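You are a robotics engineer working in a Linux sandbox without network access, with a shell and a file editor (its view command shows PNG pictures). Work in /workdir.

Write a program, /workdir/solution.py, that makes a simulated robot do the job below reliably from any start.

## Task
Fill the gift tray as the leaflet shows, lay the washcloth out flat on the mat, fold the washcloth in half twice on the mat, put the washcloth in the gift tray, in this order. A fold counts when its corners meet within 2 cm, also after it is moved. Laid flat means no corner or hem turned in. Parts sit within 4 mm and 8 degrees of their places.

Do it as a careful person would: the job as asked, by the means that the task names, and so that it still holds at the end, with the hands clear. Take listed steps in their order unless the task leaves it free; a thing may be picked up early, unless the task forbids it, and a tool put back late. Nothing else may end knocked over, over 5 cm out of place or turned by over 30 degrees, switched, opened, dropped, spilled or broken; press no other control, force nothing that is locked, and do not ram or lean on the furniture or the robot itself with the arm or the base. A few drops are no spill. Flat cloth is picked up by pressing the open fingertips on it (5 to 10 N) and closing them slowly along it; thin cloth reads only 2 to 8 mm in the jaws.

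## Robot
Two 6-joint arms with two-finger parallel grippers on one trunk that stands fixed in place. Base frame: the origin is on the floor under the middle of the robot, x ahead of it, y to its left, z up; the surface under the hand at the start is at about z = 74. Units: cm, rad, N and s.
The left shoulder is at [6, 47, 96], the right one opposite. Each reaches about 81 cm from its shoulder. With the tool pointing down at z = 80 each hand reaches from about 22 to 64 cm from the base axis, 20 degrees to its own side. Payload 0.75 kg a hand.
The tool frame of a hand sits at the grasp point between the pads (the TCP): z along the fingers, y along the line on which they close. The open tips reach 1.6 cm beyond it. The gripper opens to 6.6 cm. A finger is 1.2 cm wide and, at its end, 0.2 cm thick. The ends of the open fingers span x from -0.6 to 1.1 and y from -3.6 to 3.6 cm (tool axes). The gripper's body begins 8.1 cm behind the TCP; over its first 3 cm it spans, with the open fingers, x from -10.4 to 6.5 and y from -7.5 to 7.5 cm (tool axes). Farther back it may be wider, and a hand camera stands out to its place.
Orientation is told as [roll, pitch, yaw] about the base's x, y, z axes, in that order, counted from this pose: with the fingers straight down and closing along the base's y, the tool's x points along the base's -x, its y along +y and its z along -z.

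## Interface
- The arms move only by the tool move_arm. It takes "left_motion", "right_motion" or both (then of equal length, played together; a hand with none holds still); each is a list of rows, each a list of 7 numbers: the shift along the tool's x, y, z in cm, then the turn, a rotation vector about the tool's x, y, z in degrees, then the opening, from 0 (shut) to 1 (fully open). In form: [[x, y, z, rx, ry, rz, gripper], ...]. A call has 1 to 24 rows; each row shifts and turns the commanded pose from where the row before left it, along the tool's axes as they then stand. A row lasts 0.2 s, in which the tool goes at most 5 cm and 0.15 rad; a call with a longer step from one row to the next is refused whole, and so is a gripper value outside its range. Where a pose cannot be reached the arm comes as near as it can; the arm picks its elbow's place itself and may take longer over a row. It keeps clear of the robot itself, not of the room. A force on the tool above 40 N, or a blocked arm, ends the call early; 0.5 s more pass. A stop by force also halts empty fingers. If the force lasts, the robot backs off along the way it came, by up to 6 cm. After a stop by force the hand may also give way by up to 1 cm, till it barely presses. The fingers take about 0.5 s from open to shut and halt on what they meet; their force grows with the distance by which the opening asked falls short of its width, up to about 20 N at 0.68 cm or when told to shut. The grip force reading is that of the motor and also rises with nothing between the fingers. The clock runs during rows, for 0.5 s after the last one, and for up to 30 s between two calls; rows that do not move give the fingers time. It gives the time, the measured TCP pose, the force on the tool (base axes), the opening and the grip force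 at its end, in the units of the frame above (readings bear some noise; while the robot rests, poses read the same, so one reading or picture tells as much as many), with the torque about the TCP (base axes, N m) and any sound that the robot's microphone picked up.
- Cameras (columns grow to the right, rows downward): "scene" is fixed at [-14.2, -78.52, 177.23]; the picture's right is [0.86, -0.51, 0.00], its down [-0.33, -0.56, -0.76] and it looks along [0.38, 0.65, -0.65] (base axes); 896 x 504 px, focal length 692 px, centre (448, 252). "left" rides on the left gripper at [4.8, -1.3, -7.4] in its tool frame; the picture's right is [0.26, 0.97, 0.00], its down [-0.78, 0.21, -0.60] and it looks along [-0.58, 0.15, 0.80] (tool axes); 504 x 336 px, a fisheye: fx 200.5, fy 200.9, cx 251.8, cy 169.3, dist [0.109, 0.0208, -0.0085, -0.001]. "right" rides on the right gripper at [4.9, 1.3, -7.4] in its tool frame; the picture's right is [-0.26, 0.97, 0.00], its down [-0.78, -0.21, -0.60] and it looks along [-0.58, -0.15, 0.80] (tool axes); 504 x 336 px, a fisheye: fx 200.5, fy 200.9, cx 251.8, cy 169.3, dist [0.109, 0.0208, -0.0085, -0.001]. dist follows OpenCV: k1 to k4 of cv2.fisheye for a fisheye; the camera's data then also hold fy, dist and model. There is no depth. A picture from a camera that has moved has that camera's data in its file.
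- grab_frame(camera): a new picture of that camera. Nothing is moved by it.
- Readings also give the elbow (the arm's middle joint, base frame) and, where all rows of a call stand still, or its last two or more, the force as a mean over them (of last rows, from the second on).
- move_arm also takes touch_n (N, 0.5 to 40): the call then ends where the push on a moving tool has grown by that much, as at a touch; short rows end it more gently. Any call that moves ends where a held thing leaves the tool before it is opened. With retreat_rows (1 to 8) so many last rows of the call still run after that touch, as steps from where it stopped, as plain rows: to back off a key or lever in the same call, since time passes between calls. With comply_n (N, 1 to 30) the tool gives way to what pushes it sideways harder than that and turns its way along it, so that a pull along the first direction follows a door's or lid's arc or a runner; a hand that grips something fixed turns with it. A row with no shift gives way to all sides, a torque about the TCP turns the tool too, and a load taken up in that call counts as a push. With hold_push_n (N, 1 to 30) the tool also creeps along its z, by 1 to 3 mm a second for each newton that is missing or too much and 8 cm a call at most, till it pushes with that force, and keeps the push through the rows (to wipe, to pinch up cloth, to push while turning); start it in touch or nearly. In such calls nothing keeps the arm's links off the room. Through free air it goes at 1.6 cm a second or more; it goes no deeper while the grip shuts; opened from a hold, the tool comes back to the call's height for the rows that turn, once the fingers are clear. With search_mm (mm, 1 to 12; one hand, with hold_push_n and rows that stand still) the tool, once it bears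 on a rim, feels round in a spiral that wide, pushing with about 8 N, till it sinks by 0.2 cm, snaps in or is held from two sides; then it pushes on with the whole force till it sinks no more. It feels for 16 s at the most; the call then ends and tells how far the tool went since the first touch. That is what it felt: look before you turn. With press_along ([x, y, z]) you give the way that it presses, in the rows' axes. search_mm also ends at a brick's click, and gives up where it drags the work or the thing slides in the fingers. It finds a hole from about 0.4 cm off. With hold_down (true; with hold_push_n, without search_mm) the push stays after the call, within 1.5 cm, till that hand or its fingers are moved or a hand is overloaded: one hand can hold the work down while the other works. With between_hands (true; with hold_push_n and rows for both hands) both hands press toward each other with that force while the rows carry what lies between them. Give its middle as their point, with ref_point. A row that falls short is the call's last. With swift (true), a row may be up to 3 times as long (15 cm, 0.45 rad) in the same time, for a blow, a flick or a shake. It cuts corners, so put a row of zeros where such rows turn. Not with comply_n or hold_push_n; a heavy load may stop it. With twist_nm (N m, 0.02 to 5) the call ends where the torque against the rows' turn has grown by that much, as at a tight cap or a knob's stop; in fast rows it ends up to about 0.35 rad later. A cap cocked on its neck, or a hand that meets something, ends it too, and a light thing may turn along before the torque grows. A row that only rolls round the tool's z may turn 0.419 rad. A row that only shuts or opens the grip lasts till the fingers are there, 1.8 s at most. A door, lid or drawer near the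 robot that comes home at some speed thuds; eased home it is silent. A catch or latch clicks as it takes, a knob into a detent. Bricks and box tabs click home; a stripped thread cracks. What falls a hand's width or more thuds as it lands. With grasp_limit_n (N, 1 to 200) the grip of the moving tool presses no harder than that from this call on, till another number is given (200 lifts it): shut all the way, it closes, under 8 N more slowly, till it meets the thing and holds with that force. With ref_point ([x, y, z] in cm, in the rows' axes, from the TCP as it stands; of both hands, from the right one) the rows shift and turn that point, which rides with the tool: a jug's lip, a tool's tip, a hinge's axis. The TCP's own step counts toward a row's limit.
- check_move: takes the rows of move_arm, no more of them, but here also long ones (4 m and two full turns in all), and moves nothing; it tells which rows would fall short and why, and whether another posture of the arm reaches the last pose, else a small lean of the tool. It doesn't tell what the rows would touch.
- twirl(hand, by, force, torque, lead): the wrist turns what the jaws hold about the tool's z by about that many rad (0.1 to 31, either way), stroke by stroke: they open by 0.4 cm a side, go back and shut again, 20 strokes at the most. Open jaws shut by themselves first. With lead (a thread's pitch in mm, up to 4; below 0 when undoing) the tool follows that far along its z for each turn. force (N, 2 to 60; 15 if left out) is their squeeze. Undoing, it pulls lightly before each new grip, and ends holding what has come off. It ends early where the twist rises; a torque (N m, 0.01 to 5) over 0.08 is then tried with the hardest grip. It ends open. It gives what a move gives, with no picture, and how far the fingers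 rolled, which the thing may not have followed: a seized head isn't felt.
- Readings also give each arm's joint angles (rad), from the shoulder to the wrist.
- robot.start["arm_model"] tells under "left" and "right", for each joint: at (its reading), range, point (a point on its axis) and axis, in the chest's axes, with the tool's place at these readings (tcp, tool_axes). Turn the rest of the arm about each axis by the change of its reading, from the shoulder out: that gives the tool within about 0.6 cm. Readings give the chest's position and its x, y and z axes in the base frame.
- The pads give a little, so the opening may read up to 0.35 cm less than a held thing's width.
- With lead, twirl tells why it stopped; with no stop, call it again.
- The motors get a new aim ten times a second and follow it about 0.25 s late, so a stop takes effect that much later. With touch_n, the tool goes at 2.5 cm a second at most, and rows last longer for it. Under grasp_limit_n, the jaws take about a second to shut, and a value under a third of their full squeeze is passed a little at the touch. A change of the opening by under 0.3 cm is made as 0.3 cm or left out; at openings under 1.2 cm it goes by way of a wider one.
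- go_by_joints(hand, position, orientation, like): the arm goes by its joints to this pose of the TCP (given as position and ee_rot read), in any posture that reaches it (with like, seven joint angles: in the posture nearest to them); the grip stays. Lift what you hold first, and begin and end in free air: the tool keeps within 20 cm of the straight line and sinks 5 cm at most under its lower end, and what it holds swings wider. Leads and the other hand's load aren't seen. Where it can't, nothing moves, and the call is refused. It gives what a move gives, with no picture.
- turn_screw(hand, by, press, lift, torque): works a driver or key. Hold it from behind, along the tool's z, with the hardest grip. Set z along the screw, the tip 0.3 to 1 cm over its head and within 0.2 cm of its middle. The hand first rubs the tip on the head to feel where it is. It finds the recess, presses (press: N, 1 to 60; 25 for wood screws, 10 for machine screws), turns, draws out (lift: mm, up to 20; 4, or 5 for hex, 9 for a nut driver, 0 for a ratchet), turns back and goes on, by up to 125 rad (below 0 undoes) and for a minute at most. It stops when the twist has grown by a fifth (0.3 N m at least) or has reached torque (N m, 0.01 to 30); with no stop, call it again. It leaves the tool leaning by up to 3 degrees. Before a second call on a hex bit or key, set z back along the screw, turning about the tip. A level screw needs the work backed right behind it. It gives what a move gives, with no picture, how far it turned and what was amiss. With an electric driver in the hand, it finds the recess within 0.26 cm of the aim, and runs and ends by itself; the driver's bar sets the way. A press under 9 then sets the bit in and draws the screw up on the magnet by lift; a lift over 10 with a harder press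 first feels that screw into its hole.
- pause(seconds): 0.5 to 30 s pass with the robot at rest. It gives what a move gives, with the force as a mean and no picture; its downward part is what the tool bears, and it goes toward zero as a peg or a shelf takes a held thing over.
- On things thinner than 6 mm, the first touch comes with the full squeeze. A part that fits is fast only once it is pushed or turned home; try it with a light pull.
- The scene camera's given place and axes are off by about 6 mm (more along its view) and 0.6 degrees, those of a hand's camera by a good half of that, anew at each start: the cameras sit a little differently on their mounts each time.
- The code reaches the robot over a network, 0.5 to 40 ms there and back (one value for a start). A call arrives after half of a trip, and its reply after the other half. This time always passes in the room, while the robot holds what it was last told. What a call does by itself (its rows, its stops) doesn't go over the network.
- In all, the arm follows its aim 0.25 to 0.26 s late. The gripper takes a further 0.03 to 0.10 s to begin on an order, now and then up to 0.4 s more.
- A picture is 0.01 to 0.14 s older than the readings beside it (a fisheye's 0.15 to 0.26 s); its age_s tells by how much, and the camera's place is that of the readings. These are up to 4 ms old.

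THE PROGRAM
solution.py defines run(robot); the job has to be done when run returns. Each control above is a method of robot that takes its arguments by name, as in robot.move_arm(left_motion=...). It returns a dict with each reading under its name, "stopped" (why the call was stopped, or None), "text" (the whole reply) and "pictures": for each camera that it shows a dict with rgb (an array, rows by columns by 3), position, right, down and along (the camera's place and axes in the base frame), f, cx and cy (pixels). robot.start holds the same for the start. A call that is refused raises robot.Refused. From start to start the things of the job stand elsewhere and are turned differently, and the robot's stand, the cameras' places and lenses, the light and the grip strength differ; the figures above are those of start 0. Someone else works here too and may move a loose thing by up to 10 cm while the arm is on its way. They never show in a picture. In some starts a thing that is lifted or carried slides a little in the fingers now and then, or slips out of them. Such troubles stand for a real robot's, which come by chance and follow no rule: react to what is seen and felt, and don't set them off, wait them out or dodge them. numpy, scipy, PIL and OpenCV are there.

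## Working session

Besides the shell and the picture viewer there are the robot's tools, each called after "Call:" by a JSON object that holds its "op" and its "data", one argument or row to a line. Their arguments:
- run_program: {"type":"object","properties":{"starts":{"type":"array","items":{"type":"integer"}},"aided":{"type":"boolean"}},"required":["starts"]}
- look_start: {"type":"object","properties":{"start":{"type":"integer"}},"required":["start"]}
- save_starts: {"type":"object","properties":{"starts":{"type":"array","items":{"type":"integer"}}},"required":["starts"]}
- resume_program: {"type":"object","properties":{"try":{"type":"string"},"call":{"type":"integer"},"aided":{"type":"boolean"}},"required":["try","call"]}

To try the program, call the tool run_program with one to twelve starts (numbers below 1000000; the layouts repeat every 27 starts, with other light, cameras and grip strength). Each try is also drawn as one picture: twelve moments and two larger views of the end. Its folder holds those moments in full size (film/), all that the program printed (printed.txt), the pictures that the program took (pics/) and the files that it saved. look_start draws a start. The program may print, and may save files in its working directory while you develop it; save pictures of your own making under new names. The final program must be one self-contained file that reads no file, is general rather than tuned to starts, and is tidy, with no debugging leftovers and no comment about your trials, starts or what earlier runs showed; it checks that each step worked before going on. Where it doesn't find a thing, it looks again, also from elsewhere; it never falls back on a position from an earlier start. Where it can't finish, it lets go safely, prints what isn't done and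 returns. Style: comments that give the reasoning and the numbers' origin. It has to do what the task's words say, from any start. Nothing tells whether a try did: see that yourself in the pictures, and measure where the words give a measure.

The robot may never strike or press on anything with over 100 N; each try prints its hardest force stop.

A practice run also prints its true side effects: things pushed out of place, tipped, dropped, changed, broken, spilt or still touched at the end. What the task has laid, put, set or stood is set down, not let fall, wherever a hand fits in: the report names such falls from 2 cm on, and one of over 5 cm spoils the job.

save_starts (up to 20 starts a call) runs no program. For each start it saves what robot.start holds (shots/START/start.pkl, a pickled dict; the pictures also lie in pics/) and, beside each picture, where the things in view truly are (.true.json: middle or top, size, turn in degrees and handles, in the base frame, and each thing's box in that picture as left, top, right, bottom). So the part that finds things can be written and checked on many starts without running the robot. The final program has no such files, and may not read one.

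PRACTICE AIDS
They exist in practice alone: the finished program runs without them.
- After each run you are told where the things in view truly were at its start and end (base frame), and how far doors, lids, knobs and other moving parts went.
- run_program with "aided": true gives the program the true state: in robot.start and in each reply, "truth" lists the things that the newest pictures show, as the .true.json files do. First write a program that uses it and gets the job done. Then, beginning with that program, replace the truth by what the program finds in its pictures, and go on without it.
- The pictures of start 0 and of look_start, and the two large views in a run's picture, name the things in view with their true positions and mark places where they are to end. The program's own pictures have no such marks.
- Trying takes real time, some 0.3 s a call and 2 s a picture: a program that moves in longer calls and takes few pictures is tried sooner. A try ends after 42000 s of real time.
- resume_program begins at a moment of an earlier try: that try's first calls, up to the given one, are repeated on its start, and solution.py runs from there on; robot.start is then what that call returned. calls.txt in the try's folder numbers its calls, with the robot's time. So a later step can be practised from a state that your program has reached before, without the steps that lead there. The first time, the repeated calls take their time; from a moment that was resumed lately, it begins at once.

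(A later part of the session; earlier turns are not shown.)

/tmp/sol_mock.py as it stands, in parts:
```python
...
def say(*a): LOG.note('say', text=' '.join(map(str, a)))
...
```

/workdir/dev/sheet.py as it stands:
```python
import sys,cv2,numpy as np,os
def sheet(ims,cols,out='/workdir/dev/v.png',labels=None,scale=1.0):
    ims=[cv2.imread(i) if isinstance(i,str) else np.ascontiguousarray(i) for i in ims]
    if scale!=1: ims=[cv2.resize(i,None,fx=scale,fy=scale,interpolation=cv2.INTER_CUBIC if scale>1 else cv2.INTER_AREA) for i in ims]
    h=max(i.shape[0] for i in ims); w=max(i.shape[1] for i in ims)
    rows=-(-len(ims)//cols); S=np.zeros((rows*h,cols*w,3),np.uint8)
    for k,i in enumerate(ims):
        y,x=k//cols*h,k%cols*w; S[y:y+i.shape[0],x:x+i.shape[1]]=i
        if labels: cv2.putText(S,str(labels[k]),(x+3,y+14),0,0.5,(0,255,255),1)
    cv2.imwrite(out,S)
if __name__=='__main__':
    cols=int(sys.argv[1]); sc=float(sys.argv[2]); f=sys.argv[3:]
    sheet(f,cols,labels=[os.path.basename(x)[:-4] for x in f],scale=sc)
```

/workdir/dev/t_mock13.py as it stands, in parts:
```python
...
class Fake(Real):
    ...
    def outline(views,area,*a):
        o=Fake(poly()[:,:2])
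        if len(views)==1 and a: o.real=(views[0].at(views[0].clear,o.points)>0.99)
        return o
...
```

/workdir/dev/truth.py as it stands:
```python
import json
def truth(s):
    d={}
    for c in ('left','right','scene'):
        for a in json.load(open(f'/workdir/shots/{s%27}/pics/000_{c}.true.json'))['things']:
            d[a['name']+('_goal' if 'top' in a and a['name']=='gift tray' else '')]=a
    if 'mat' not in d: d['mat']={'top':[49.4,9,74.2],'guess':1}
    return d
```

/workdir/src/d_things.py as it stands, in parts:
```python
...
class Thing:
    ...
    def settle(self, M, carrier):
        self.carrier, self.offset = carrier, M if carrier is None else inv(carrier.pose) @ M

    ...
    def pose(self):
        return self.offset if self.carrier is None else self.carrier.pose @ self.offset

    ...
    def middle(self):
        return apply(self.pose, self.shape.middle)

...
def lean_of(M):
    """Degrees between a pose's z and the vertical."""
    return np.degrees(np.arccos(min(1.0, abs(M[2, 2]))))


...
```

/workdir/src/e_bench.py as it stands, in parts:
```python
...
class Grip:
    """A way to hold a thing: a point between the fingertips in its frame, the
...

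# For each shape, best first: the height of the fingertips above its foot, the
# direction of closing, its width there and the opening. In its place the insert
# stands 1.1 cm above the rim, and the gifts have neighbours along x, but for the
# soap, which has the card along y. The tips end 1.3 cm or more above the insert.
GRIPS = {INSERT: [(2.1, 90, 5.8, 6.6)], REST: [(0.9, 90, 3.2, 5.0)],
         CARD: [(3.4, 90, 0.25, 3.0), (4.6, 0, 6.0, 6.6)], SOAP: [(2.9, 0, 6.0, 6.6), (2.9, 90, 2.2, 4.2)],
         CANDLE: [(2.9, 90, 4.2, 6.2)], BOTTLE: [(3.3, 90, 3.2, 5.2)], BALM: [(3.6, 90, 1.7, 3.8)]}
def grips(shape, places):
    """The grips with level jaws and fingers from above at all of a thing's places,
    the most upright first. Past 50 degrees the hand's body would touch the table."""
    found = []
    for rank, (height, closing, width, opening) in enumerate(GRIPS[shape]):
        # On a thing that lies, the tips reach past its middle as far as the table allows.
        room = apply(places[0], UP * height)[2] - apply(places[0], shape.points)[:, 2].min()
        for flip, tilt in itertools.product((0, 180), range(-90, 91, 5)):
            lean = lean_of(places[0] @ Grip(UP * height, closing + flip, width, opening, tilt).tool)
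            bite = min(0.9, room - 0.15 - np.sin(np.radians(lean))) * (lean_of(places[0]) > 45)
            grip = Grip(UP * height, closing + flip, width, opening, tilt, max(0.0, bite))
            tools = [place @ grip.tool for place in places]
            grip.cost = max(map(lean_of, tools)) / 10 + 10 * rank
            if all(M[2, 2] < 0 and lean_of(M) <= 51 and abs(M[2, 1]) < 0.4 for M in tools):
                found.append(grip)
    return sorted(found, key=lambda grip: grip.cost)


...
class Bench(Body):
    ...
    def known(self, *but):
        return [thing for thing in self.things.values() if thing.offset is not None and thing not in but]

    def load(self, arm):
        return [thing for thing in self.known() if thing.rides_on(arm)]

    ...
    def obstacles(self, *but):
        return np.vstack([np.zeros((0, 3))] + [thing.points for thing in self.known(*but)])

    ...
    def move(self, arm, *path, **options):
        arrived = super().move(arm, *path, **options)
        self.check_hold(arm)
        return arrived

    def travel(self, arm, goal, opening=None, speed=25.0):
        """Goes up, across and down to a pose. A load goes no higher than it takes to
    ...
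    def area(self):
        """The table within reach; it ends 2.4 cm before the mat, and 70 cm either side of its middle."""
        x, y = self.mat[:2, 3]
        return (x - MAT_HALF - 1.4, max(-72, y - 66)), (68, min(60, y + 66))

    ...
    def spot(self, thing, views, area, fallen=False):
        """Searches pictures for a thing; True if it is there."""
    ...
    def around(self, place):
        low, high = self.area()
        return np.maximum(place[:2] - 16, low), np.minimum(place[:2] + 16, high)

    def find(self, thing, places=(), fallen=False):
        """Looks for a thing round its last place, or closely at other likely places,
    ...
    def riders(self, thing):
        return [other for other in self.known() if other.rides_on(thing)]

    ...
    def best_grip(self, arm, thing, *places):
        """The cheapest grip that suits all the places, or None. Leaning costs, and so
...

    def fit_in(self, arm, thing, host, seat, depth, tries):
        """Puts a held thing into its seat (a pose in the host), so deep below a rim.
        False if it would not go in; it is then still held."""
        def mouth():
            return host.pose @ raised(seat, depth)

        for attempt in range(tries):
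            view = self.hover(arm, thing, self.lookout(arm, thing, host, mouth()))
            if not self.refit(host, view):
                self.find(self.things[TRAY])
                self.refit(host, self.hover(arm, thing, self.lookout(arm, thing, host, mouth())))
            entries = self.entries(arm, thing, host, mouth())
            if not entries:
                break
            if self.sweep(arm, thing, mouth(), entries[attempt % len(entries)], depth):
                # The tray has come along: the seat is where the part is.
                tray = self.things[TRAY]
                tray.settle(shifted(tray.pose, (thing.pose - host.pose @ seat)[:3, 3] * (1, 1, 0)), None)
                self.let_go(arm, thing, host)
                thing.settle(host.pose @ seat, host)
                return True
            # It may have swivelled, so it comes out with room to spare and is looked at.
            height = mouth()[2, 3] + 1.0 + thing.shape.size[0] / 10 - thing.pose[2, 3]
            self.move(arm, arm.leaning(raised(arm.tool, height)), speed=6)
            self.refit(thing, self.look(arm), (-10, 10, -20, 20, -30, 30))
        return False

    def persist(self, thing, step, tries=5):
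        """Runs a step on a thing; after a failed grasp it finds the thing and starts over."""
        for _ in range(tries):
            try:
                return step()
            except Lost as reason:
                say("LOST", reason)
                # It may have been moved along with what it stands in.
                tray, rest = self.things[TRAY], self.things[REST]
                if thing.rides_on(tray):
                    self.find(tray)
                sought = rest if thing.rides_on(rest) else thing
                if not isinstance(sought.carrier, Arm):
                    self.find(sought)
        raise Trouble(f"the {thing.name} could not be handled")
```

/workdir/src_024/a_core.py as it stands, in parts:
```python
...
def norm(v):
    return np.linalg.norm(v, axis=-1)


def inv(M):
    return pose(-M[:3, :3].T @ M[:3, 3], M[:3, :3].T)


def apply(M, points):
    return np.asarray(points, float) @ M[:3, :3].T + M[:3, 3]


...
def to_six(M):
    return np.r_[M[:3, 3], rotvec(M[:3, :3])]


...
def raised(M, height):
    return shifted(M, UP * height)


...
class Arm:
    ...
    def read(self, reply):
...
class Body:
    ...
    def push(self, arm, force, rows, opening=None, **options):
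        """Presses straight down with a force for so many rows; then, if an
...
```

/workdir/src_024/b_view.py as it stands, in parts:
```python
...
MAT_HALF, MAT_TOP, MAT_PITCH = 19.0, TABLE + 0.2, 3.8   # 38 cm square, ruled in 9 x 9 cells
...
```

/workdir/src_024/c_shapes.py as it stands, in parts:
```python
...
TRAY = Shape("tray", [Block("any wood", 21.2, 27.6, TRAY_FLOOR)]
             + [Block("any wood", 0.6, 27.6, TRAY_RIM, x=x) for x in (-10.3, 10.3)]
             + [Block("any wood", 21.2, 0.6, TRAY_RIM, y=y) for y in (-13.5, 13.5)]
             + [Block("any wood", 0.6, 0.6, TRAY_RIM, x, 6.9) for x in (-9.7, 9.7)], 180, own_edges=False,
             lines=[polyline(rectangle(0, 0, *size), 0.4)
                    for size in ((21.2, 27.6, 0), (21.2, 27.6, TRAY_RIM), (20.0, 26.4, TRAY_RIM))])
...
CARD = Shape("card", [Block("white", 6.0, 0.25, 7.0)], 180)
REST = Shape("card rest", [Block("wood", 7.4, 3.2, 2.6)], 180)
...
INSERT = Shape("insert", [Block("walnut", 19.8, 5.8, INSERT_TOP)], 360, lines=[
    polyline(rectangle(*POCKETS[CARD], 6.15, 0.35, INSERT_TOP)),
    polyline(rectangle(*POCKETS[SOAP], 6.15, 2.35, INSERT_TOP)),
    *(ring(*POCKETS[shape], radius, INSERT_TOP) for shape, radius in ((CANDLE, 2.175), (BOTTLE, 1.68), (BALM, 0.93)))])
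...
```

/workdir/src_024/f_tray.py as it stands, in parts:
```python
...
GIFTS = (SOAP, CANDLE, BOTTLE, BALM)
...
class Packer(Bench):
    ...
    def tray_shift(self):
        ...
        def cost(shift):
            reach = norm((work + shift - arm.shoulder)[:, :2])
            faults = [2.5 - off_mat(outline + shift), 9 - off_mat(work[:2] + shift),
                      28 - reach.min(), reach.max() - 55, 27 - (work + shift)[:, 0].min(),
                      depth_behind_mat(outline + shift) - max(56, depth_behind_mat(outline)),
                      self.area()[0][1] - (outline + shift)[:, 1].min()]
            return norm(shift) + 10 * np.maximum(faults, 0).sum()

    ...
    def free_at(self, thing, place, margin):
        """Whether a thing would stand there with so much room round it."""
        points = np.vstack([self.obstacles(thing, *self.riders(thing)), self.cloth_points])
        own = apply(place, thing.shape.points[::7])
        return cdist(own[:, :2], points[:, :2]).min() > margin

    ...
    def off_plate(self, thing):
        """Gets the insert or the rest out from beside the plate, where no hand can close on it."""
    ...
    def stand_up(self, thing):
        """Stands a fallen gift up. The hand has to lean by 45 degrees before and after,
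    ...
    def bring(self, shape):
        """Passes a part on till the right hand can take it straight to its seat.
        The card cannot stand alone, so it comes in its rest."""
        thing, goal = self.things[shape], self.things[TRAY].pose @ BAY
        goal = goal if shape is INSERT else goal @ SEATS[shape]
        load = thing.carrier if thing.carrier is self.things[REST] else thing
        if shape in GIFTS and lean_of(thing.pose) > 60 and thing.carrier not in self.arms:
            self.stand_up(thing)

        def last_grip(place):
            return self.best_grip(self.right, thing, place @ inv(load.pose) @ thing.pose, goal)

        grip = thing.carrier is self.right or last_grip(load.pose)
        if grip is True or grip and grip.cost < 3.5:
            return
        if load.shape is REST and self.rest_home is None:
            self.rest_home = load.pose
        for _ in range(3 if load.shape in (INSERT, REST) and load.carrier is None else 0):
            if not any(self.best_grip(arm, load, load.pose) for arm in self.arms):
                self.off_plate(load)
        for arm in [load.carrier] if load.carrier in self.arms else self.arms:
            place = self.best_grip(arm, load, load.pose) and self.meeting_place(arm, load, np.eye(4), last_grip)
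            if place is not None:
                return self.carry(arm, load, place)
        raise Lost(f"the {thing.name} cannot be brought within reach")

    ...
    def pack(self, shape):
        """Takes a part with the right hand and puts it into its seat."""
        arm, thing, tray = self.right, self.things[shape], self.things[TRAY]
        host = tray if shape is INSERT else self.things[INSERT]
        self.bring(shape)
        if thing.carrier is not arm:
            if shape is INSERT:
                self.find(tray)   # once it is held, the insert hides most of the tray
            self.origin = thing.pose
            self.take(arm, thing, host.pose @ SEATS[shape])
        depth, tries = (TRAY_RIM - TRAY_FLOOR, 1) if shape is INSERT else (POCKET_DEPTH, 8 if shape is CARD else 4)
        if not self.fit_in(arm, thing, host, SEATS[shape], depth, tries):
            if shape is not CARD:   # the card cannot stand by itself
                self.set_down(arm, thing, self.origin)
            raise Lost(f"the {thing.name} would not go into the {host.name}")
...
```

```bash
cd /workdir; sed -n '/^class Thing/,$p' src/d_things.py; cat dev/t_mock13.py dev/mock.py dev/mock_all.sh
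```

```text
class Thing:
    """A shape and its pose, which rides with its carrier: a thing, a hand or None."""

    def __init__(self, shape):
        self.shape, self.name = shape, shape.name
        self.carrier = self.offset = self.held_width = None
        self.seated = False

    def settle(self, M, carrier):
        self.carrier, self.offset = carrier, M if carrier is None else inv(carrier.pose) @ M

    def rides_on(self, carrier):
        return self.carrier is carrier or (isinstance(self.carrier, Thing) and self.carrier.rides_on(carrier))

    @property
    def pose(self):
        return self.offset if self.carrier is None else self.carrier.pose @ self.offset

    @property
    def middle(self):
        return apply(self.pose, self.shape.middle)

    @property
    def points(self):
        return apply(self.pose, self.shape.points)


def lean_of(M):
    """Degrees between a pose's z and the vertical."""
    return np.degrees(np.arccos(min(1.0, abs(M[2, 2]))))


def level_grid(low, high, step, z):
    xs, ys = (np.arange(a, b + step / 2, step) for a, b in zip(low, high))
    return np.stack([*np.meshgrid(xs, ys, indexing="ij"), np.full((len(xs), len(ys)), z)], -1)


def votes(view, colour):
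    """For a colour 1, for the bare ground -1, and less against for what may hide it."""
    ground = view.mask("table") | view.mask("mat")
    return np.select([view.mask(colour), ground, view.clear], [1.0, -1.0, -0.4], 0.0)


def candidates(shape, views, area):
    """The likeliest places in an area: spots of the thing's colour and size."""
    found = []
    # From straight above, the lip balm shows nothing but its cap.
    for part in shape.parts if shape is BALM else shape.parts[:1]:
        grid = level_grid(*area, 0.5, TABLE + part.points[:, 2].mean())
        seen = sum(view.at(view.clear, grid) for view in views)
        plan = sum(view.at(view.mask(part.colour), grid) for view in views) / (seen + 0.5)
        sigma = np.sqrt(shape.size[0] * shape.size[1]) / 3 / 0.5
        blurred = [cv2.GaussianBlur(plan, (0, 0), k * sigma, borderType=cv2.BORDER_CONSTANT) for k in (1, 2.5)]
        score = blurred[0] - blurred[1]
        peaks = (score == cv2.dilate(score, disc(6))) & (score > max(0.01, 0.4 * score.max()))
        found += list(grid[peaks][np.argsort(-score[peaks])[:3]])
    return found


def match(shape, stance, views, centre, radius, yaws, floor):
    """Slides the thing's silhouettes, with a border that counts against, over the
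    views' votes. Returns the best agreement (1 at most) and its pose."""
    step = np.clip(shape.size.max() / 40, 0.15, 0.3)
    level = floor + apply(stance, shape.middle)[2]
    half = int((norm(shape.size[:2]) / 2 + shape.size[2] + 1) / step)
    slack = int(radius / step)
    grid = level_grid(centre[:2] - (half + slack) * step, centre[:2] + (half + slack) * step, step, level)
    colours = {part.colour for part in shape.parts} - {None}
    plans = {(view, colour): view.at(votes(view, colour), grid) for view in views for colour in colours}
    best = (-np.inf, None)
    for yaw in yaws:
        M = upright(*centre[:2], floor, yaw) @ stance
        agreement = weight = 0.0
        for (view, colour), plan in plans.items():
            own, other = np.zeros((2, 2 * half + 1, 2 * half + 1), np.uint8)
            for part in shape.parts:
                rays = apply(M, part.corners) - view.eye
                cast = view.eye + rays * ((level - view.eye[2]) / np.minimum(rays[:, 2:], -1.0))
                cells = np.int32(16 * ((cast[:, :2] - centre[:2]) / step + half)[:, ::-1])
                cv2.fillConvexPoly(own if part.colour == colour else other, cv2.convexHull(cells), 1, shift=4)
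            template = (2 * np.float32(own) - cv2.dilate(own, disc(4))) * (1 - other)
            agreement = agreement + cv2.matchTemplate(plan, template, cv2.TM_CCORR)
            weight = weight + cv2.matchTemplate(np.float32(plan != 0), np.abs(template), cv2.TM_CCORR)
        # Half a silhouette is added, so that a glimpse cannot score high.
        score = agreement / (weight + 0.5 * np.abs(template).sum() + 1)
        cell = np.unravel_index(score.argmax(), score.shape)
        if score[cell] > best[0]:
            best = (score[cell], shifted(M, np.r_[(np.array(cell) - slack) * step, 0]))
    return best


def visible_edges(shape, M, view, others):
    """The edges that no part of the thing itself, or of another, hides from a view."""
    edges = shape.edges(apply(inv(M), view.eye))
    points = apply(M, edges[:, :3])
    shown = view.at(view.clear, points) > 0.5
    for other, place in [(shape, M)] + [(thing.shape, thing.pose) for thing in others]:
        eye = apply(inv(place), view.eye)
        rays = apply(inv(place), points) - eye
        for part in other.parts:
            # Its own parts are shrunk, or they would hide their edges; others grow by their error.
            margin = -0.03 if other is shape else 0.08
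            shown &= entry(eye, rays, part.solid + [0, 0, 0, margin]) > 1
    return edges[shown]


# How far a pose may be from the guess (cm and rad): resting on a support, in level
# axes, and held in the jaws, in the tool's axes, where it can slide and swivel.
RESTING = (1.0, 1.0, 0.2, 0.01, 0.01, 0.1)
HELD = (0.5, 0.1, 0.5, 0.015, 0.1, 0.02)
ASKEW = (0.7, 0.7, 0.4, 0.1, 0.1, 0.05)   # with one side on the rim of its seat
PROPPED = (1.0, 1.0, 1.0, 0.15, 0.15, 0.1)   # anyhow on other things


def fit_shape(shape, guess, views, others, reach=5.0, spread=RESTING, axes=None):
    """Fits a shape to the edges in views, from up to `reach` pixels away. Returns
    its pose, the share of its edge points that agree and their number."""
    frame = pose(apply(guess, shape.middle)) if axes is None else axes
    in_frame, change = inv(frame) @ guess, np.eye(4)
    for reach in np.geomspace(reach, 1.5, 4):
        M, sightings, total = frame @ change @ in_frame, [], 0
        for view in views:
            edges = visible_edges(shape, M, view, others)
            points, pixels, normals = find_edges(view, M, edges, view.smooth, reach, least=7.0)
            sightings.append((view, frame, apply(in_frame, points), pixels, normals))
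            total += len(edges)
        change, miss, _ = fit_edges(sightings, change, np.eye(4), spread, reach / 3)
    agreeing = (np.abs(miss) < 0.8).sum()
    return frame @ change @ in_frame, agreeing / (total + 10), agreeing


def facing(view, point, within=60.0):
    return norm(point - view.eye) < within and view.at(view.lens, np.array([point]))[0] > 0.5


def nearest_views(views, point):
    return sorted((view for view in views if facing(view, point)), key=lambda view: norm(view.eye - point))[:4]


def askew_fits(shape, seat, views, others):
    """Scored poses of a part that hangs in its seat, with one side on the rim."""
    fits = []
    for way, rise in itertools.product(range(0, 360, 90 if shape.period else 60), (0.45, 0.8)):
        half = min(np.abs(heading(way)) @ shape.size, shape.size[:2].max()) / 2
        guess = seat @ pose(UP * (POCKET_DEPTH - rise), rot(heading(way + 90) * min(0.45, rise / half)))
        M, share, _ = fit_shape(shape, guess, views, others, 9.0, ASKEW)
        agreement, _ = match(shape, pose(R=M[:3, :3]), views, M[:3, 3], 0.3, [0], M[2, 3])
        fits.append((agreement + share - 0.1, M))   # in doubt, a part stands straight
    return fits


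def propped_fits(shape, rough, views, others):
    """Scored poses of a thing that has fallen onto others, and lies higher and aslant."""
    fits, middle = [], pose(apply(rough, shape.middle))
    slants = [np.zeros(3)] + [0.2 * heading(yaw_of(rough) + turn) for turn in range(0, 360, 90)]
    for lift, slant in itertools.product((1.0, 3.0, 5.0), slants):
        stance = middle @ pose(UP * lift, rot(slant)) @ inv(middle) @ rough
        _, M = match(shape, pose(R=stance[:3, :3]), views, stance[:3, 3], 3.0, [0], stance[2, 3])
        M, share, _ = fit_shape(shape, M, views, others, 9.0, PROPPED)
        agreement, _ = match(shape, pose(R=M[:3, :3]), views, M[:3, 3], 0.3, [0], M[2, 3])
        fits.append((agreement + share - 0.07, M))
    return fits


def search(shape, views, others, area, floors=(TABLE + 0.25,), last=None, seat=None, fallen=False):
    """The pose of a shape somewhere in an area (lowest and highest x, y), or None. Its
    last known pose, if it stood upright, is always among those tried, and so is its seat."""
    hits, fits = [], []
    if seat is not None and nearest_views(views, seat[:3, 3]):
        fits = askew_fits(shape, seat, nearest_views(views, seat[:3, 3]), others)
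    if last is not None and lean_of(last) < 10 and nearest_views(views, last[:3, 3]):
        level = upright(*last[:2, 3], min(floors, key=lambda floor: abs(floor - last[2, 3])), yaw_of(last))
        hits.append((1.0, level, np.eye(4), shape.period, nearest_views(views, last[:3, 3])))
    for centre in candidates(shape, views, area):
        near = nearest_views(views, centre)
        for stance, floor in itertools.product(shape.stances if near else [], floors):
            turns = 180 if shape.period else 360 * (abs(stance[2, 2]) < 0.9)
            agreement, M = match(shape, stance, near, centre, 2 + shape.size.max() / 4, range(0, max(turns, 1), 15), floor)
            hits.append((agreement, M @ inv(stance), stance, turns, near))
            if shape is TRAY:   # nearly square, so a quarter turn may score better by chance
                hits.append((agreement, M @ upright(0, 0, 0, 90), stance, turns, near))
    for _, base, stance, turns, near in sorted(hits, key=lambda hit: -hit[0])[:5]:
        yaws = yaw_of(base) + (np.arange(-9, 10, 1.5) if turns else np.zeros(1))
        agreement, rough = match(shape, stance, near, base[:3, 3], 1.5, yaws, base[2, 3])
        # A silhouette may be the same after half a turn; inner edges tell which is right.
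        for turn in range(0, max(shape.period, 1), 180) if agreement > 0.15 else []:
            M, share, _ = fit_shape(shape, rough @ upright(0, 0, 0, turn), near, others)
            fits.append((agreement + share, M))
    # True poses score 0.3 to 0.65 by colour and 0.6 to 0.95 by edges.
    score, M = max(fits, key=lambda fit: fit[0], default=(0, None))
    if fallen and M is not None and score < 1.3:
        for turn in range(0, max(shape.period, 1), 180):
            fits += propped_fits(shape, M @ upright(0, 0, 0, turn), nearest_views(views, M[:3, 3]), others)
        score, M = max(fits, key=lambda fit: fit[0])
    search.last = (score, 0)
    return M if score > 0.8 else None
"""Kinematic mock of the cloth loop: reach problems and exceptions."""
import sys,os,time; sys.path.insert(0,'/workdir/dev'); sys.path.insert(0,'/workdir'); os.chdir('/tmp')
import solution as S, numpy as np, traceback, cv2
from mock import Mock
Real=S.Outline
class Fake(Real):
    def __init__(s,poly):
        P=np.c_[poly,np.full(len(poly),74.45)]; P=np.r_[P,P[:1]]; L=np.r_[0,np.cumsum(S.norm(np.diff(P,axis=0)))]; m=np.arange(0,L[-1],S.CELL)
        s.points=S.gaussian_filter1d(np.array([np.interp(m,L,a) for a in P.T]).T,1.2,axis=0,mode='wrap'); s.real=np.ones(len(m),bool); s.middle=s.points.mean(0); s.area=cv2.contourArea(np.float32(poly))
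def rect(c,a,b,yaw=0): return S.apply(S.upright(c[0],c[1],74.45,yaw),S.rectangle(0,0,a,b,0))
_rep=S.report
args=sys.argv[1:]
if args[:1]==['all']: S.FULL=list(range(27)); args=args[1:] or S.FULL; S.nudge_strip=lambda *a:None; S.Layers.sift=lambda s:None
for n in [int(a) for a in args] or S.ORDER:
    m=Mock(S,n); S.LOG=S.Logged(m); S.G=np.eye(4); p=S.Worker(S.LOG); p.mat=S.upright(*S.LOG.truth['mat']['top'],0); S.LIMIT={False:430,True:430}
    for a in p.arms: a.lag={1:np.zeros(6),-1:np.zeros(6)}; a.lose_aim()
    T=p.things; T[S.TRAY].settle(S.tpose('tray'),None); 'card rest' in S.LOG.truth and T[S.REST].settle(S.tpose('card rest'),None)
    sh=p.tray_shift(); T[S.TRAY].settle(S.shifted(T[S.TRAY].pose,sh),None); T[S.INSERT].settle(S.tpose('insert'),None)
    if n in S.FULL:
        T[S.INSERT].settle(T[S.TRAY].pose@S.BAY,T[S.TRAY])
        for g in S.GIFTS+(S.CARD,): T[g].settle(T[S.INSERT].pose@S.SEATS[g],T[S.INSERT])
    m.held={'left':1.0,'right':1.0}; ev=[f'mat {p.mat[0,3]:.0f},{p.mat[1,3]:.0f}']; t0=time.process_time()
    def look(a): a.view=S.View(m.start['pictures'][a.name],a.tool@a.mount(),a); a.view.balance(np.array([150.,180,150])); return a.view
    p.look=look; p.still_there=lambda *a:True
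    def refit(thing,view): ev.append(f'ins{len(S.visible_edges(thing.shape,thing.pose,view,p.known(thing)))}'); return True
    ts=p.tray_stayed; p.tray_stayed=lambda v:(ts(v),True)[1]; S.audit=lambda *a:None
    st=dict(size=(29.7,29.7,9),at=None,C=np.zeros((4,3)))
    def poly():
        a,b,y=st['size']; return rect(p.cloth_at if st['at'] is None else st['at'],a,b,y)
    def outline(views,area,*a):
        o=Fake(poly()[:,:2])
        if len(views)==1 and a: o.real=(views[0].at(views[0].clear,o.points)>0.99)
        return o
    S.Outline=outline
    def truth():
        P=poly(); a,b,_=st['size']; side=p.folding_arm().side
        if a<20<b: C=np.zeros((4,3)); N,F=(P[np.argmax(P[:,:2]@(-1,s))] for s in(side,-side)); C[p.order]=[N,F,F+(1.4,0,0),N-(1.3,0,0)]; return C,0.5
        if b<20: return p.open_corners[0].point+np.random.normal(0,0.3,(4,3)) if p.open_corners else P,0.25
        return P,1.0
    S.cloth_truth=truth
    S.LOG.truth['washcloth']=dict(corners=[[0,0,0]]*4,centre=[0,0,0]); m.tr[:]=[a for a in m.tr if a['name']!='washcloth']
    def report(tag,**k):
        if tag in('pressed','down','cshut','claid'): ev.append(f"{tag}:{k['lean']}{np.round(k['tip'][:2]).tolist()}")
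        if tag=='inspect' and not(len(S.FULL)>9 and k['stage']<2 and len(k['sights'])==3): ev.append(f"I{k['stage']}"+str([tuple(int(round(v*14/e[2])) for v in e[:2]) for e,r in k["sights"] if e[:2].sum()>3])+str(len(k["sights"])).replace(' ',''))
        if tag=='released': st['size']=(15.3,15.3,0)
        if tag=='cdone' and n in S.FULL: st['size']=(15.3,15.3,S.yaw_of(T[S.TRAY].pose))
        return _rep(tag,**k)
    S.report=report
    sp=p.span; p.span=lambda:min(sp(),26.6); mb=p.move_both
    def move_both(paths,*a,**k):
        for arm,path in paths.items():
            for M in path:
                if p.clashes(M,S.hand_solids(3,0.1),p.obstacles()): ev.append(f'CLASH{arm.name[0]}{M[:3,3].round()}')
                if arm.meets_plate(M): ev.append(f'PLATE{arm.name[0]}{M[:3,3].round()}')
                if S.apply(M,S.HAND_CORNERS[S.HAND_CORNERS[:,2]<-2])[:,2].min()<74.8: ev.append('LOW')
        r=mb(paths,*a,**k)
        if p.hands_meet({}) and abs(p.left.tool[2,3]-p.right.tool[2,3])<20: ev.append(f'MEET{p.left.tool[:3,3].round()}{p.right.tool[:3,3].round()}')
        return r
    p.move_both=move_both
    def after(name,size):
        f=getattr(p,name)
        def g(*a,**k):
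            st['at']=poly().mean(0); r=f(*a,**k); st['size']=size or st['size']; st['at']=None; ev.append(name.split('_')[-1]); return r
        setattr(p,name,g)
    after('fold_once',(15.3,29.8,0)); after('slide',(29.7,29.7,1)); after('lay_from_one',(14,33,60)); after('lay_from_two',(29.7,29.7,8))
    if len(S.FULL)>9:
        def unfold(): raise S.TimeUp()
        p.unfold=unfold
    p.cloth_at=p.cloth_centre()+(1.5,0,0); st['size']=(29.7,29.7,1)
    try: S.cloth_main(p,n)
    except S.TimeUp: pass
    except Exception: ev.append(traceback.format_exc()[-700:])
    print(n,' '.join(ev).replace('.0',''),'t',round(m.t),'cpu',round(time.process_time()-t0),[e[1]['text'] for e in S.LOG.log if e[0]=='note' and e[1].get('text','')[:4] in('LOST','no n')],flush=True)
"""Kinematics-only stand-in for the robot: catches exceptions and reach problems offline."""
import sys; sys.path.insert(0,'/workdir/dev')
import numpy as np
from mont import load; from truth import truth
from scipy.spatial.transform import Rotation as Rot
class Mock:
    class Refused(Exception): pass
    def __init__(s,S,n):
        s.S=S; s.start=dict(load(n%27)); t=truth(n); s.tr=[dict(a,name=k.replace('_goal','')) for k,a in t.items()]; s.start['truth']=s.tr
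        s.arms={h:S.Arm(h,s.start) for h in ('left','right')}; s.cmd={h:a.nominal(a.q) for h,a in s.arms.items()}; s.t=0; s.w={h:6.6 for h in s.arms}; s.hook=None; s.held={}
    def reply(s):
        r=dict(stopped=None,text='',time=s.t,truth=s.tr,pictures={})
        for h,a in s.arms.items():
            M=a.nominal(a.q); r[h+'_position']=M[:3,3].tolist(); r[h+'_ee_rot']=Rot.from_matrix(M[:3,:3]@s.S.DOWN_AXES).as_euler('xyz').tolist()
            r[h+'_joint angles']=np.insert(a.q,2,0).tolist(); r[h+'_contact_force']=[0,0,0]; r[h+'_gripper_width']=max(s.w[h],s.held.get(h,0.4)); r[h+'_gripper_force']=10
        return r
    def move_arm(s,left_motion=None,right_motion=None,**k):
        for h,rows in (('left',left_motion),('right',right_motion)):
            if rows is None: continue
            assert 1<=len(rows)<=24; a=s.arms[h]; n=len(rows)
            for r in rows:
                assert np.linalg.norm(r[:3])<=5 and np.linalg.norm(np.radians(r[3:6]))<=0.15 or np.allclose(r[3:5],0),r
                s.cmd[h]=s.cmd[h]@s.S.from_six(np.r_[r[:3],np.radians(r[3:6])]); a.q=a.invert(s.cmd[h],a.q); s.w[h]=r[6]*6.6
                e=np.linalg.norm(s.S.to_six(s.S.inv(a.nominal(a.q))@s.cmd[h]))
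                if e>0.1 or (a.q<a.range[:,0]).any() or (a.q>a.range[:,1]).any() or abs(a.q[3])>1.5 or a.q[4]<0.12: print('   !!',h,s.cmd[h][:3,3].round(),'e',round(e,2),a.q.round(2))
        s.t+=0.2*n+0.5; return s.reply()
    def pause(s,seconds): s.t+=seconds+0.5; return s.reply()
    def grab_frame(s,camera):
        if s.hook: s.hook(s)
        return dict(stopped=None,text='',truth=s.tr,pictures={})
#!/bin/bash
cd /workdir; timeout 560 python3 dev/$1 all 0 1 2 3 4 5 6 7 8 9 10 11 12 13 > /tmp/m1.txt 2>&1 &
timeout 560 python3 dev/$1 all 14 15 16 17 18 19 20 21 22 23 24 25 26 > /tmp/m2.txt 2>&1; wait; cat /tmp/m1.txt /tmp/m2.txt
```

```bash
cd /workdir; cat src/c_shapes.py | sed -n '/^def \(block\|rectangle\)/,$p' | head -150; cat dev/t_mock7.py
```

```text
import sys,os,time; sys.path.insert(0,'/workdir/dev'); sys.path.insert(0,'/workdir'); os.chdir('/tmp')
import solution as S, numpy as np, traceback
from mock import Mock
from truth import truth
N=[int(a) for a in sys.argv[1:]] or range(27)
for n in N:
    m=Mock(S,n); S.LOG=S.Logged(m); S.G=np.eye(4); p=S.Packer(S.LOG); p.mat=S.upright(*S.LOG.truth['mat']['top'],0)
    for a in p.arms: a.lag={1:np.zeros(6),-1:np.zeros(6)}; a.lose_aim()
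    T=p.things; missing=[sh.name for sh in T if S.TN[sh.name] not in S.LOG.truth]
    if missing: print(n,'missing',missing); continue
    for sh in (S.TRAY,S.INSERT,S.REST): T[sh].settle(S.tpose(sh.name),None)
    for sh in S.GIFTS: T[sh].settle(S.tpose(sh.name),T[S.TRAY])
    T[S.CARD].settle(S.tpose('card'),T[S.REST])
    w=S.LOG.truth.get('washcloth')
    if w: 
        import cv2
        hull=np.float32(w['corners'])[:,:2].copy(); g=S.level_grid((19,-70),(70,70),1.0,0).reshape(-1,3)
        g=g[[cv2.pointPolygonTest(hull,(float(x),float(y)),False)>0 for x,y,_ in g]]; p.cloth_points=np.vstack([g+[0,0,z] for z in (74.5,76,77.5)])
    def look(a):
        a.view=S.View(m.start['pictures'][a.name],a.tool@a.mount(),a); return a.view
    p.look=look; p.refit=lambda *a:True; p.find=lambda *a:None; p.seated=lambda *a:True
    ev=[]
    close=p.close_on
    def co(arm,thing,g,limit=200):
        m.held[arm.name]=g.width-0.05
        ev.append(f'{arm.name[0]}:{thing.name[:6]}'+(f'/{g.cost:.1f}' if g.cost>0.4 else '')); return close(arm,thing,g,limit)
    p.close_on=co
    sd=p.set_down; p.set_down=lambda a,t,g:(ev.append(f'>{g[0,3]:.0f},{g[1,3]:.0f},{S.yaw_of(g):.0f}'),sd(a,t,g))
    po=p.shove; p.shove=lambda i,g:(ev.append(f'push {i.pose[0,3]:.1f}>{g[0,3]:.1f}'),po(i,g))
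    lo=p.lookout
    def lk(a,t,h,mo):
        r=lo(a,t,h,mo); o=(S.inv(mo)@r)[:3,3]; ev.append(f'({o[0]:.0f},{o[1]:.0f}{"h" if o[2]>3 else ""})'); return r
    p.lookout=lk
    ev.append('shift '+str(p.tray_shift()[:2])); t0=time.process_time()
    LY=os.environ.get('LY')
    if LY:
        sh={'c':S.CANDLE,'b':S.BOTTLE,'l':S.BALM,'s':S.SOAP}[LY[0]]; pk=p.pack
        def pack(shape):
            if shape is sh and not hasattr(p,'done'):
                p.done=1; rng=np.random.default_rng(n+int(LY[2:] or 0)); 
                for _ in range(100):
                    loc=rng.uniform((-7,-10,0.5),(7,4,0.5)) if LY[1]=='t' else rng.uniform((-14,17,0),(14,22,0))
                    M=T[S.TRAY].pose@S.upright(*loc,rng.uniform(0,360))@sh.stances[-1]
                    o=p.obstacles(T[sh]); o=o[o[:,2]>74.8]
                    if S.cdist(S.apply(M,sh.points),o).min()>0.3: break
                T[sh].settle(M,T[S.TRAY] if LY[1]=='t' else None); ev.clear(); ev.append(f'LYING {loc[:2].round()} at {M[:2,3].round()}')
                r=pk(shape); raise S.Trouble('done')
            return pk(shape)
        p.pack=pack
    try: p.fill_tray()
    except Exception as e: ev.append('EXC '+(repr(e) if isinstance(e,S.Trouble) else traceback.format_exc()[-600:]))
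    print(n,' '.join(ev),'t',round(m.t),'cpu',round(time.process_time()-t0),[e[1]['text'] for e in S.LOG.log if e[0]=='note' and 'LOST' in e[1].get('text','')][:2],flush=True)
```

```bash
cd /workdir; python3 - <<'EOF'
import re
p='src/e_bench.py'; s=open(p).read()
s=s.replace('''# For each shape, best first: the height of the fingertips above its foot, the
# direction of closing, its width there and the opening. In its place the insert
# stands 1.1 cm above the rim, and the gifts have neighbours along x, but for the
# soap, which has the card along y. The tips end 1.3 cm or more above the insert.
GRIPS = {INSERT: [(2.1, 90, 5.8, 6.6)], REST: [(0.9, 90, 3.2, 5.0)],
''','''# For each shape, best first: the height of the fingertips above its foot, the
# direction of closing, its width there and the opening. In its place the insert
# stands 1.1 cm above the rim, and the gifts have neighbours along x, but for the
# soap, which has the card along y. The tips end 1.3 cm or more above the insert.
GRIPS = {INSERT: [(2.1, 90, 5.8, 6.6)], REST: [(0.9, 90, 3.2, 5.0)],
''')
old=s[s.index('    found = []\n    for rank, (height, closing'):s.index('    return sorted(found, key=lambda grip: grip.cost)')]
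new='''    found = []
    # An insert that has fallen among the gifts may have to be taken off its middle.
    offsets = (0, 4, -4) if shape is INSERT and places[0][2, 3] > MAT_TOP + 0.25 else (0,)
    for rank, (x, (height, closing, width, opening)) in enumerate(itertools.product(offsets, GRIPS[shape])):
        point = np.array([x, 0, height])
        # On a thing that lies, the tips reach past its middle as far as the table allows.
        room = apply(places[0], point)[2] - apply(places[0], shape.points)[:, 2].min()
        for flip, tilt in itertools.product((0, 180), range(-90, 91, 5)):
            lean = lean_of(places[0] @ Grip(point, closing + flip, width, opening, tilt).tool)
            bite = min(0.9, room - 0.15 - np.sin(np.radians(lean))) * (lean_of(places[0]) > 45)
            grip = Grip(point, closing + flip, width, opening, tilt, max(0.0, bite))
            tools = [place @ grip.tool for place in places]
            grip.cost = max(map(lean_of, tools)) / 10 + 10 * rank
            if all(M[2, 2] < 0 and lean_of(M) <= 51 and abs(M[2, 1]) < 0.4 for M in tools):
                found.append(grip)
'''
s=s.replace(old,new)
s=s.replace('''    def fit_in(self, arm, thing, host, seat, depth, tries):''','''    def tap(self, arm, card, mouth):
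        """Pictures do not tell how far the card stands out of the jaws, and it slides under a
        push. So it is touched down on the wood between its slot and the soap's pocket."""
        place = mouth @ pose((0, -0.82, 0))
        self.travel(arm, raised(place, 1.2) @ inv(card.offset), speed=12)
        self.move(arm, raised(place, -0.45) @ inv(card.offset), speed=3, free=False)
        say("tap", to_six(inv(place) @ card.pose) * [1, 1, 1, 57, 57, 57], arm.force)
        card.settle(raised(card.pose, (mouth - card.pose)[2, 3]), arm)

    def fit_in(self, arm, thing, host, seat, depth, tries):''')
s=s.replace('''            if not entries:
                break
''','''            if not entries:
                break
            if thing.shape is CARD:
                self.tap(arm, thing, mouth())
''')
s=s.replace('''                if not isinstance(sought.carrier, Arm):
                    self.find(sought)
''','''                if not isinstance(sought.carrier, Arm):
                    views = self.find(sought, fallen=True)
                    # What has fallen may have moved its neighbours.
                    for other in self.known(sought, tray):
                        if other.carrier in (tray, None) and not other.seated and norm(other.middle - sought.middle) < 18:
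                            self.spot(other, views, self.around(other.middle), fallen=True)
''')
open(p,'w').write(s)
p='src/f_tray.py'; s=open(p).read()
s=s.replace('''                      self.area()[0][1] - (outline + shift)[:, 1].min()]''','''                      *np.minimum(self.area()[0], outline.min(0)[:2]) - (outline + shift).min(0)[:2]]''')
s=s.replace('''        """Whether a thing would stand there with so much room round it."""
        points = np.vstack([self.obstacles(thing, *self.riders(thing)), self.cloth_points])
        own = apply(place, thing.shape.points[::7])
        return cdist(own[:, :2], points[:, :2]).min() > margin''','''        """Whether a thing would stand there wholly on the table, with so much room round it."""
        points = np.vstack([self.obstacles(thing, *self.riders(thing)), self.cloth_points])
        own = apply(place, thing.shape.points[::7])
        return own[:, 0].min() > self.area()[0][0] and cdist(own[:, :2], points[:, :2]).min() > margin''')
s=s.replace('''            if not any(self.best_grip(arm, load, load.pose) for arm in self.arms):
                self.off_plate(load)''','''            if load.pose[0, 3] < 33 and not any(self.best_grip(arm, load, load.pose) for arm in self.arms):
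                self.off_plate(load)''')
s=s.replace('''        self.bring(shape)
        if thing.carrier is not arm:
            if shape is INSERT:''','''        for gift in (self.things[gift] for gift in GIFTS if shape is INSERT):
            # A gift that was knocked over may lie in the insert's bay.
            if lean_of(gift.pose) > 60 and gift.carrier is tray and apply(inv(tray.pose), gift.points)[:, 1].max() > 6.5:
                self.persist(gift, lambda: self.stand_up(gift))
        self.bring(shape)
        if thing.carrier is not arm:
            if shape is INSERT:''')
open(p,'w').write(s)
EOF
grep -n "SEATS\b.*=\|POCKETS =\|BAY =\|INSERT_TOP" src/*.py | head; sed -n '/^POCKETS/,/^class Thing/p' src/d_things.py src/c_shapes.py | head -50; cat dev/e7.py | head -40
```

```text
src/c_shapes.py:76:TRAY_FLOOR, TRAY_RIM, INSERT_TOP, POCKET_DEPTH = 0.5, 2.4, 3.0, 1.6
src/c_shapes.py:91:BAY = pose((0, 10.2, TRAY_FLOOR))
src/c_shapes.py:92:POCKETS = {CARD: (-1.07, 1.65), SOAP: (-1.07, -1.0), CANDLE: (-7.16, 0.0), BOTTLE: (4.58, 0.0), BALM: (8.25, 0.0)}
src/c_shapes.py:93:INSERT = Shape("insert", [Block("walnut", 19.8, 5.8, INSERT_TOP)], 360, lines=[
src/c_shapes.py:94:    polyline(rectangle(*POCKETS[CARD], 6.15, 0.35, INSERT_TOP)),
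src/c_shapes.py:95:    polyline(rectangle(*POCKETS[SOAP], 6.15, 2.35, INSERT_TOP)),
src/c_shapes.py:96:    *(ring(*POCKETS[shape], radius, INSERT_TOP) for shape, radius in ((CANDLE, 2.175), (BOTTLE, 1.68), (BALM, 0.93)))])
src/c_shapes.py:97:SEATS = {shape: pose((*place, INSERT_TOP - POCKET_DEPTH)) for shape, place in POCKETS.items()} | {INSERT: BAY}
src/e_bench.py:220:            floors += [insert.pose[2, 3] + INSERT_TOP - depth for depth in (0, POCKET_DEPTH)]
POCKETS = {CARD: (-1.07, 1.65), SOAP: (-1.07, -1.0), CANDLE: (-7.16, 0.0), BOTTLE: (4.58, 0.0), BALM: (8.25, 0.0)}
INSERT = Shape("insert", [Block("walnut", 19.8, 5.8, INSERT_TOP)], 360, lines=[
    polyline(rectangle(*POCKETS[CARD], 6.15, 0.35, INSERT_TOP)),
    polyline(rectangle(*POCKETS[SOAP], 6.15, 2.35, INSERT_TOP)),
    *(ring(*POCKETS[shape], radius, INSERT_TOP) for shape, radius in ((CANDLE, 2.175), (BOTTLE, 1.68), (BALM, 0.93)))])
SEATS = {shape: pose((*place, INSERT_TOP - POCKET_DEPTH)) for shape, place in POCKETS.items()} | {INSERT: BAY}
def main(robot):
    global G
    p = Packer(robot); p.mat, views = calibrate(p)
    LOG.note('cal', mat=p.mat, errors={a.name: a.errors for a in p.arms}, mounts={a.name: a.mounts for a in p.arms})
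    G = p.mat @ inv(upright(*LOG.truth['mat']['top'], 0))
    p.take_stock(views); audit(p, 'stock')
    p.fill_tray(); audit(p, 'end')
run = logged(main)
```

View /workdir/start0/pics/000_scene.png

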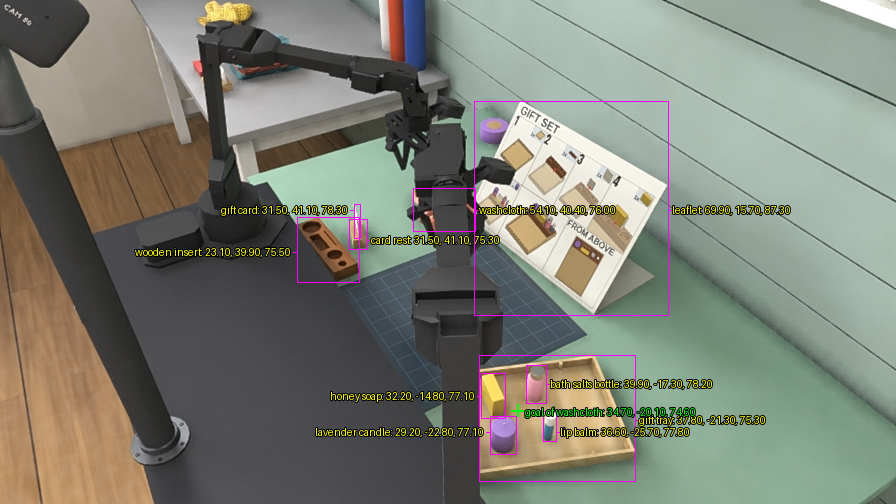

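```bash
cd /workdir; python3 - <<'EOF'
p='src/e_bench.py'; s=open(p).read()
s=s.replace('''                    # What has fallen may have moved its neighbours.
                    for other in self.known(sought, tray):
                        if other.carrier in (tray, None) and not other.seated and norm(other.middle - sought.middle) < 18:
                            self.spot(other, views, self.around(other.middle), fallen=True)
''','''                    # What has fallen may have knocked the gifts over.
                    for gift in self.known(sought, *(self.things[shape] for shape in (TRAY, INSERT, REST, CARD))):
                        if gift.carrier in (tray, None) and norm(gift.middle - sought.middle) < 18:
                            self.spot(gift, views, self.around(gift.middle), fallen=True)
''')
open(p,'w').write(s)
EOF
cat dev/t_f3.py; cat dev/rd.py | head -40
```

```text
exec(open('/workdir/dev/rd.py').read())
np.set_printoptions(precision=1,suppress=True,linewidth=220)
rows=[]
for f in sorted(sum([glob.glob(f'/workdir/runs/{r}*/log.pkl') for r in sys.argv[1:]],[])):
    log=pickle.load(open(f,'rb')); st=log[0][2]; arms={h:Arm(h,st) for h in('left','right')}; G=calG(log)
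    cal=[k for n,k,r in log if n=='note' and k['tag']=='cal'][0]; side=1 if cal['mat'][1,3]>0 else -1
    for i,(n,k,r) in enumerate(log):
        if n=='note' and k['tag']=='view':
            arms[k['arm']].errors=k['errors']; arms[k['arm']].mounts=k['mounts']
        if n=='note' and k['tag']=='state' and k['name']=='FLAT':
            C=np.array(k['C']); j=i
            while j<len(log) and not(log[j][0]=='note' and log[j][1]['tag']=='say' and log[j][1]['text'].startswith('pinch')): j+=1
            m=j
            while m<len(log) and not(log[m][0]=='note' and log[m][1]['tag']=='state'): m+=1
            if m>=len(log) or log[m][1]['name'] not in('fold1','laid1'): continue
            rs=[e[2] for e in log[i:j] if e[0]=='move_arm'][-2:]+[e[2] for e in log[j:m] if e[0]=='move_arm']
            s=f'{f.split("/")[3]} {k["n"]:3d} '; row=dict(run=f.split("/")[3])
            for nm,sd in (('A',side),('B',-side)):
                h='left' if sd>0 else 'right'; a=arms[h]; o=np.argsort(-sd*C[:,1])[:2]; o=o[np.argsort(C[o,0])]; u=unit(C[o[1]]-C[o[0]]); mid=C[o].mean(0)
                a.read(rs[1]); p=(tips_of(a.tool)-mid)@u
                s+=f'| {nm}{h[0]} p {p:5.2f} w {rs[1][h+"_gripper_width"]:.2f} lean {lean_of(a.tool):2.0f}'; out=[]
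                for r_ in rs[1:]:
                    a.read(r_); t=tips_of(a.tool); D=apply(G,tdict(r_['truth'])['washcloth']['own_corners'])
                    e=D[o[1]]-D[o[0]]; hang=t[2]>85
                    if r_ is rs[1]: s+=f' shut {((D[o[1]]-t)@u+(D[o[0]]-t)@u):5.1f}'
                    elif hang: s+=f' hang {-e[2]:5.1f} ({norm(D[o[1]]-t)-norm(D[o[0]]-t):4.1f}) y{e[1]*side:4.1f}'
                    else: s+=f' {-e[0]:5.1f}'
                s+=f' y{e[1]*side:4.1f} '
            print(s)
import sys,pickle,glob; sys.path.insert(0,'/workdir/dev')
import os,time
SRC=sorted(glob.glob('/workdir/src/[a-y]_*.py'))
exec(''.join(open(f).read() for f in SRC))
from sheet import sheet
np.set_printoptions(precision=2,suppress=True,linewidth=200)
def rd(run): return pickle.load(open(f'/workdir/runs/{run}/log.pkl','rb'))
def calls(log): return [e for e in log if e[0] not in ('note','start')]
def tdict(tr): return {a['name']+('_goal' if 'top' in a and a['name']=='gift tray' else ''):a for a in tr or []}
def views(log, final=True, only=None):
    """Views of a log; calibration pictures get the final calibration"""
    st=log[0][2]; arms={h:Arm(h,st) for h in ('left','right')}; out=[]; tr=tdict(st.get('truth'))
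    cal=[k for n,k,r in log if n=='note' and k['tag']=='cal']
    for n,k,r in log:
        if r.get('truth'): tr={**tr,**tdict(r['truth'])}
        if n=='grab_frame': pic=r['pictures'][k['camera']]
        if n=='note' and k['tag']=='view' and (only is None or k['n'] in only):
            a=arms[k['arm']]; a.q=k['q']; a.errors=k['errors']; a.mounts=k['mounts']; a.width=k['width']
            if final and cal and k['n']<=cal[0]['n']: a.errors=cal[0]['errors'][a.name]; a.mounts=cal[0]['mounts'][a.name]
            v=View(pic,a.tool@a.mount(),a); v.balance(k['colour']); v.truth=tr; v.n=k['n']; v.width=a.width; out.append(v)
    return out
def bgr(v): return np.uint8(v.rgb[:,:,::-1]).copy()
def TPv(v,name): a=v.truth[name]; return upright(*a['centre'],a.get('yaw',0))
def rectify(v,F,xr,yr,res,z=0):
    X,Y=np.meshgrid(np.arange(xr[0],xr[1],res),np.arange(yr[1],yr[0],-res))
    uv=v.project(apply(F,np.stack([X,Y,np.full_like(X,z)],-1))).astype(np.float32)
    return cv2.remap(bgr(v),uv[...,0],uv[...,1],cv2.INTER_CUBIC)
def says(run, grep=''):
    for n,k,r in rd(run):
        if n=='note' and k['tag']=='say' and grep in k['text']: print(f"[{k['n']} t{k['time']:.0f}]",k['text'])
def shots(log):
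    """(call number, camera, picture, scene tag)"""
    out=[]; n=0
    for i,(nm,k,r) in enumerate(log):
        if nm in('note','start'): continue
        n+=1
        if nm=='grab_frame':
            nx=log[i+1][1] if i+1<len(log) else {}
            out.append((n,k['camera'],r['pictures'][k['camera']],nx.get('name','')))
    return out
```

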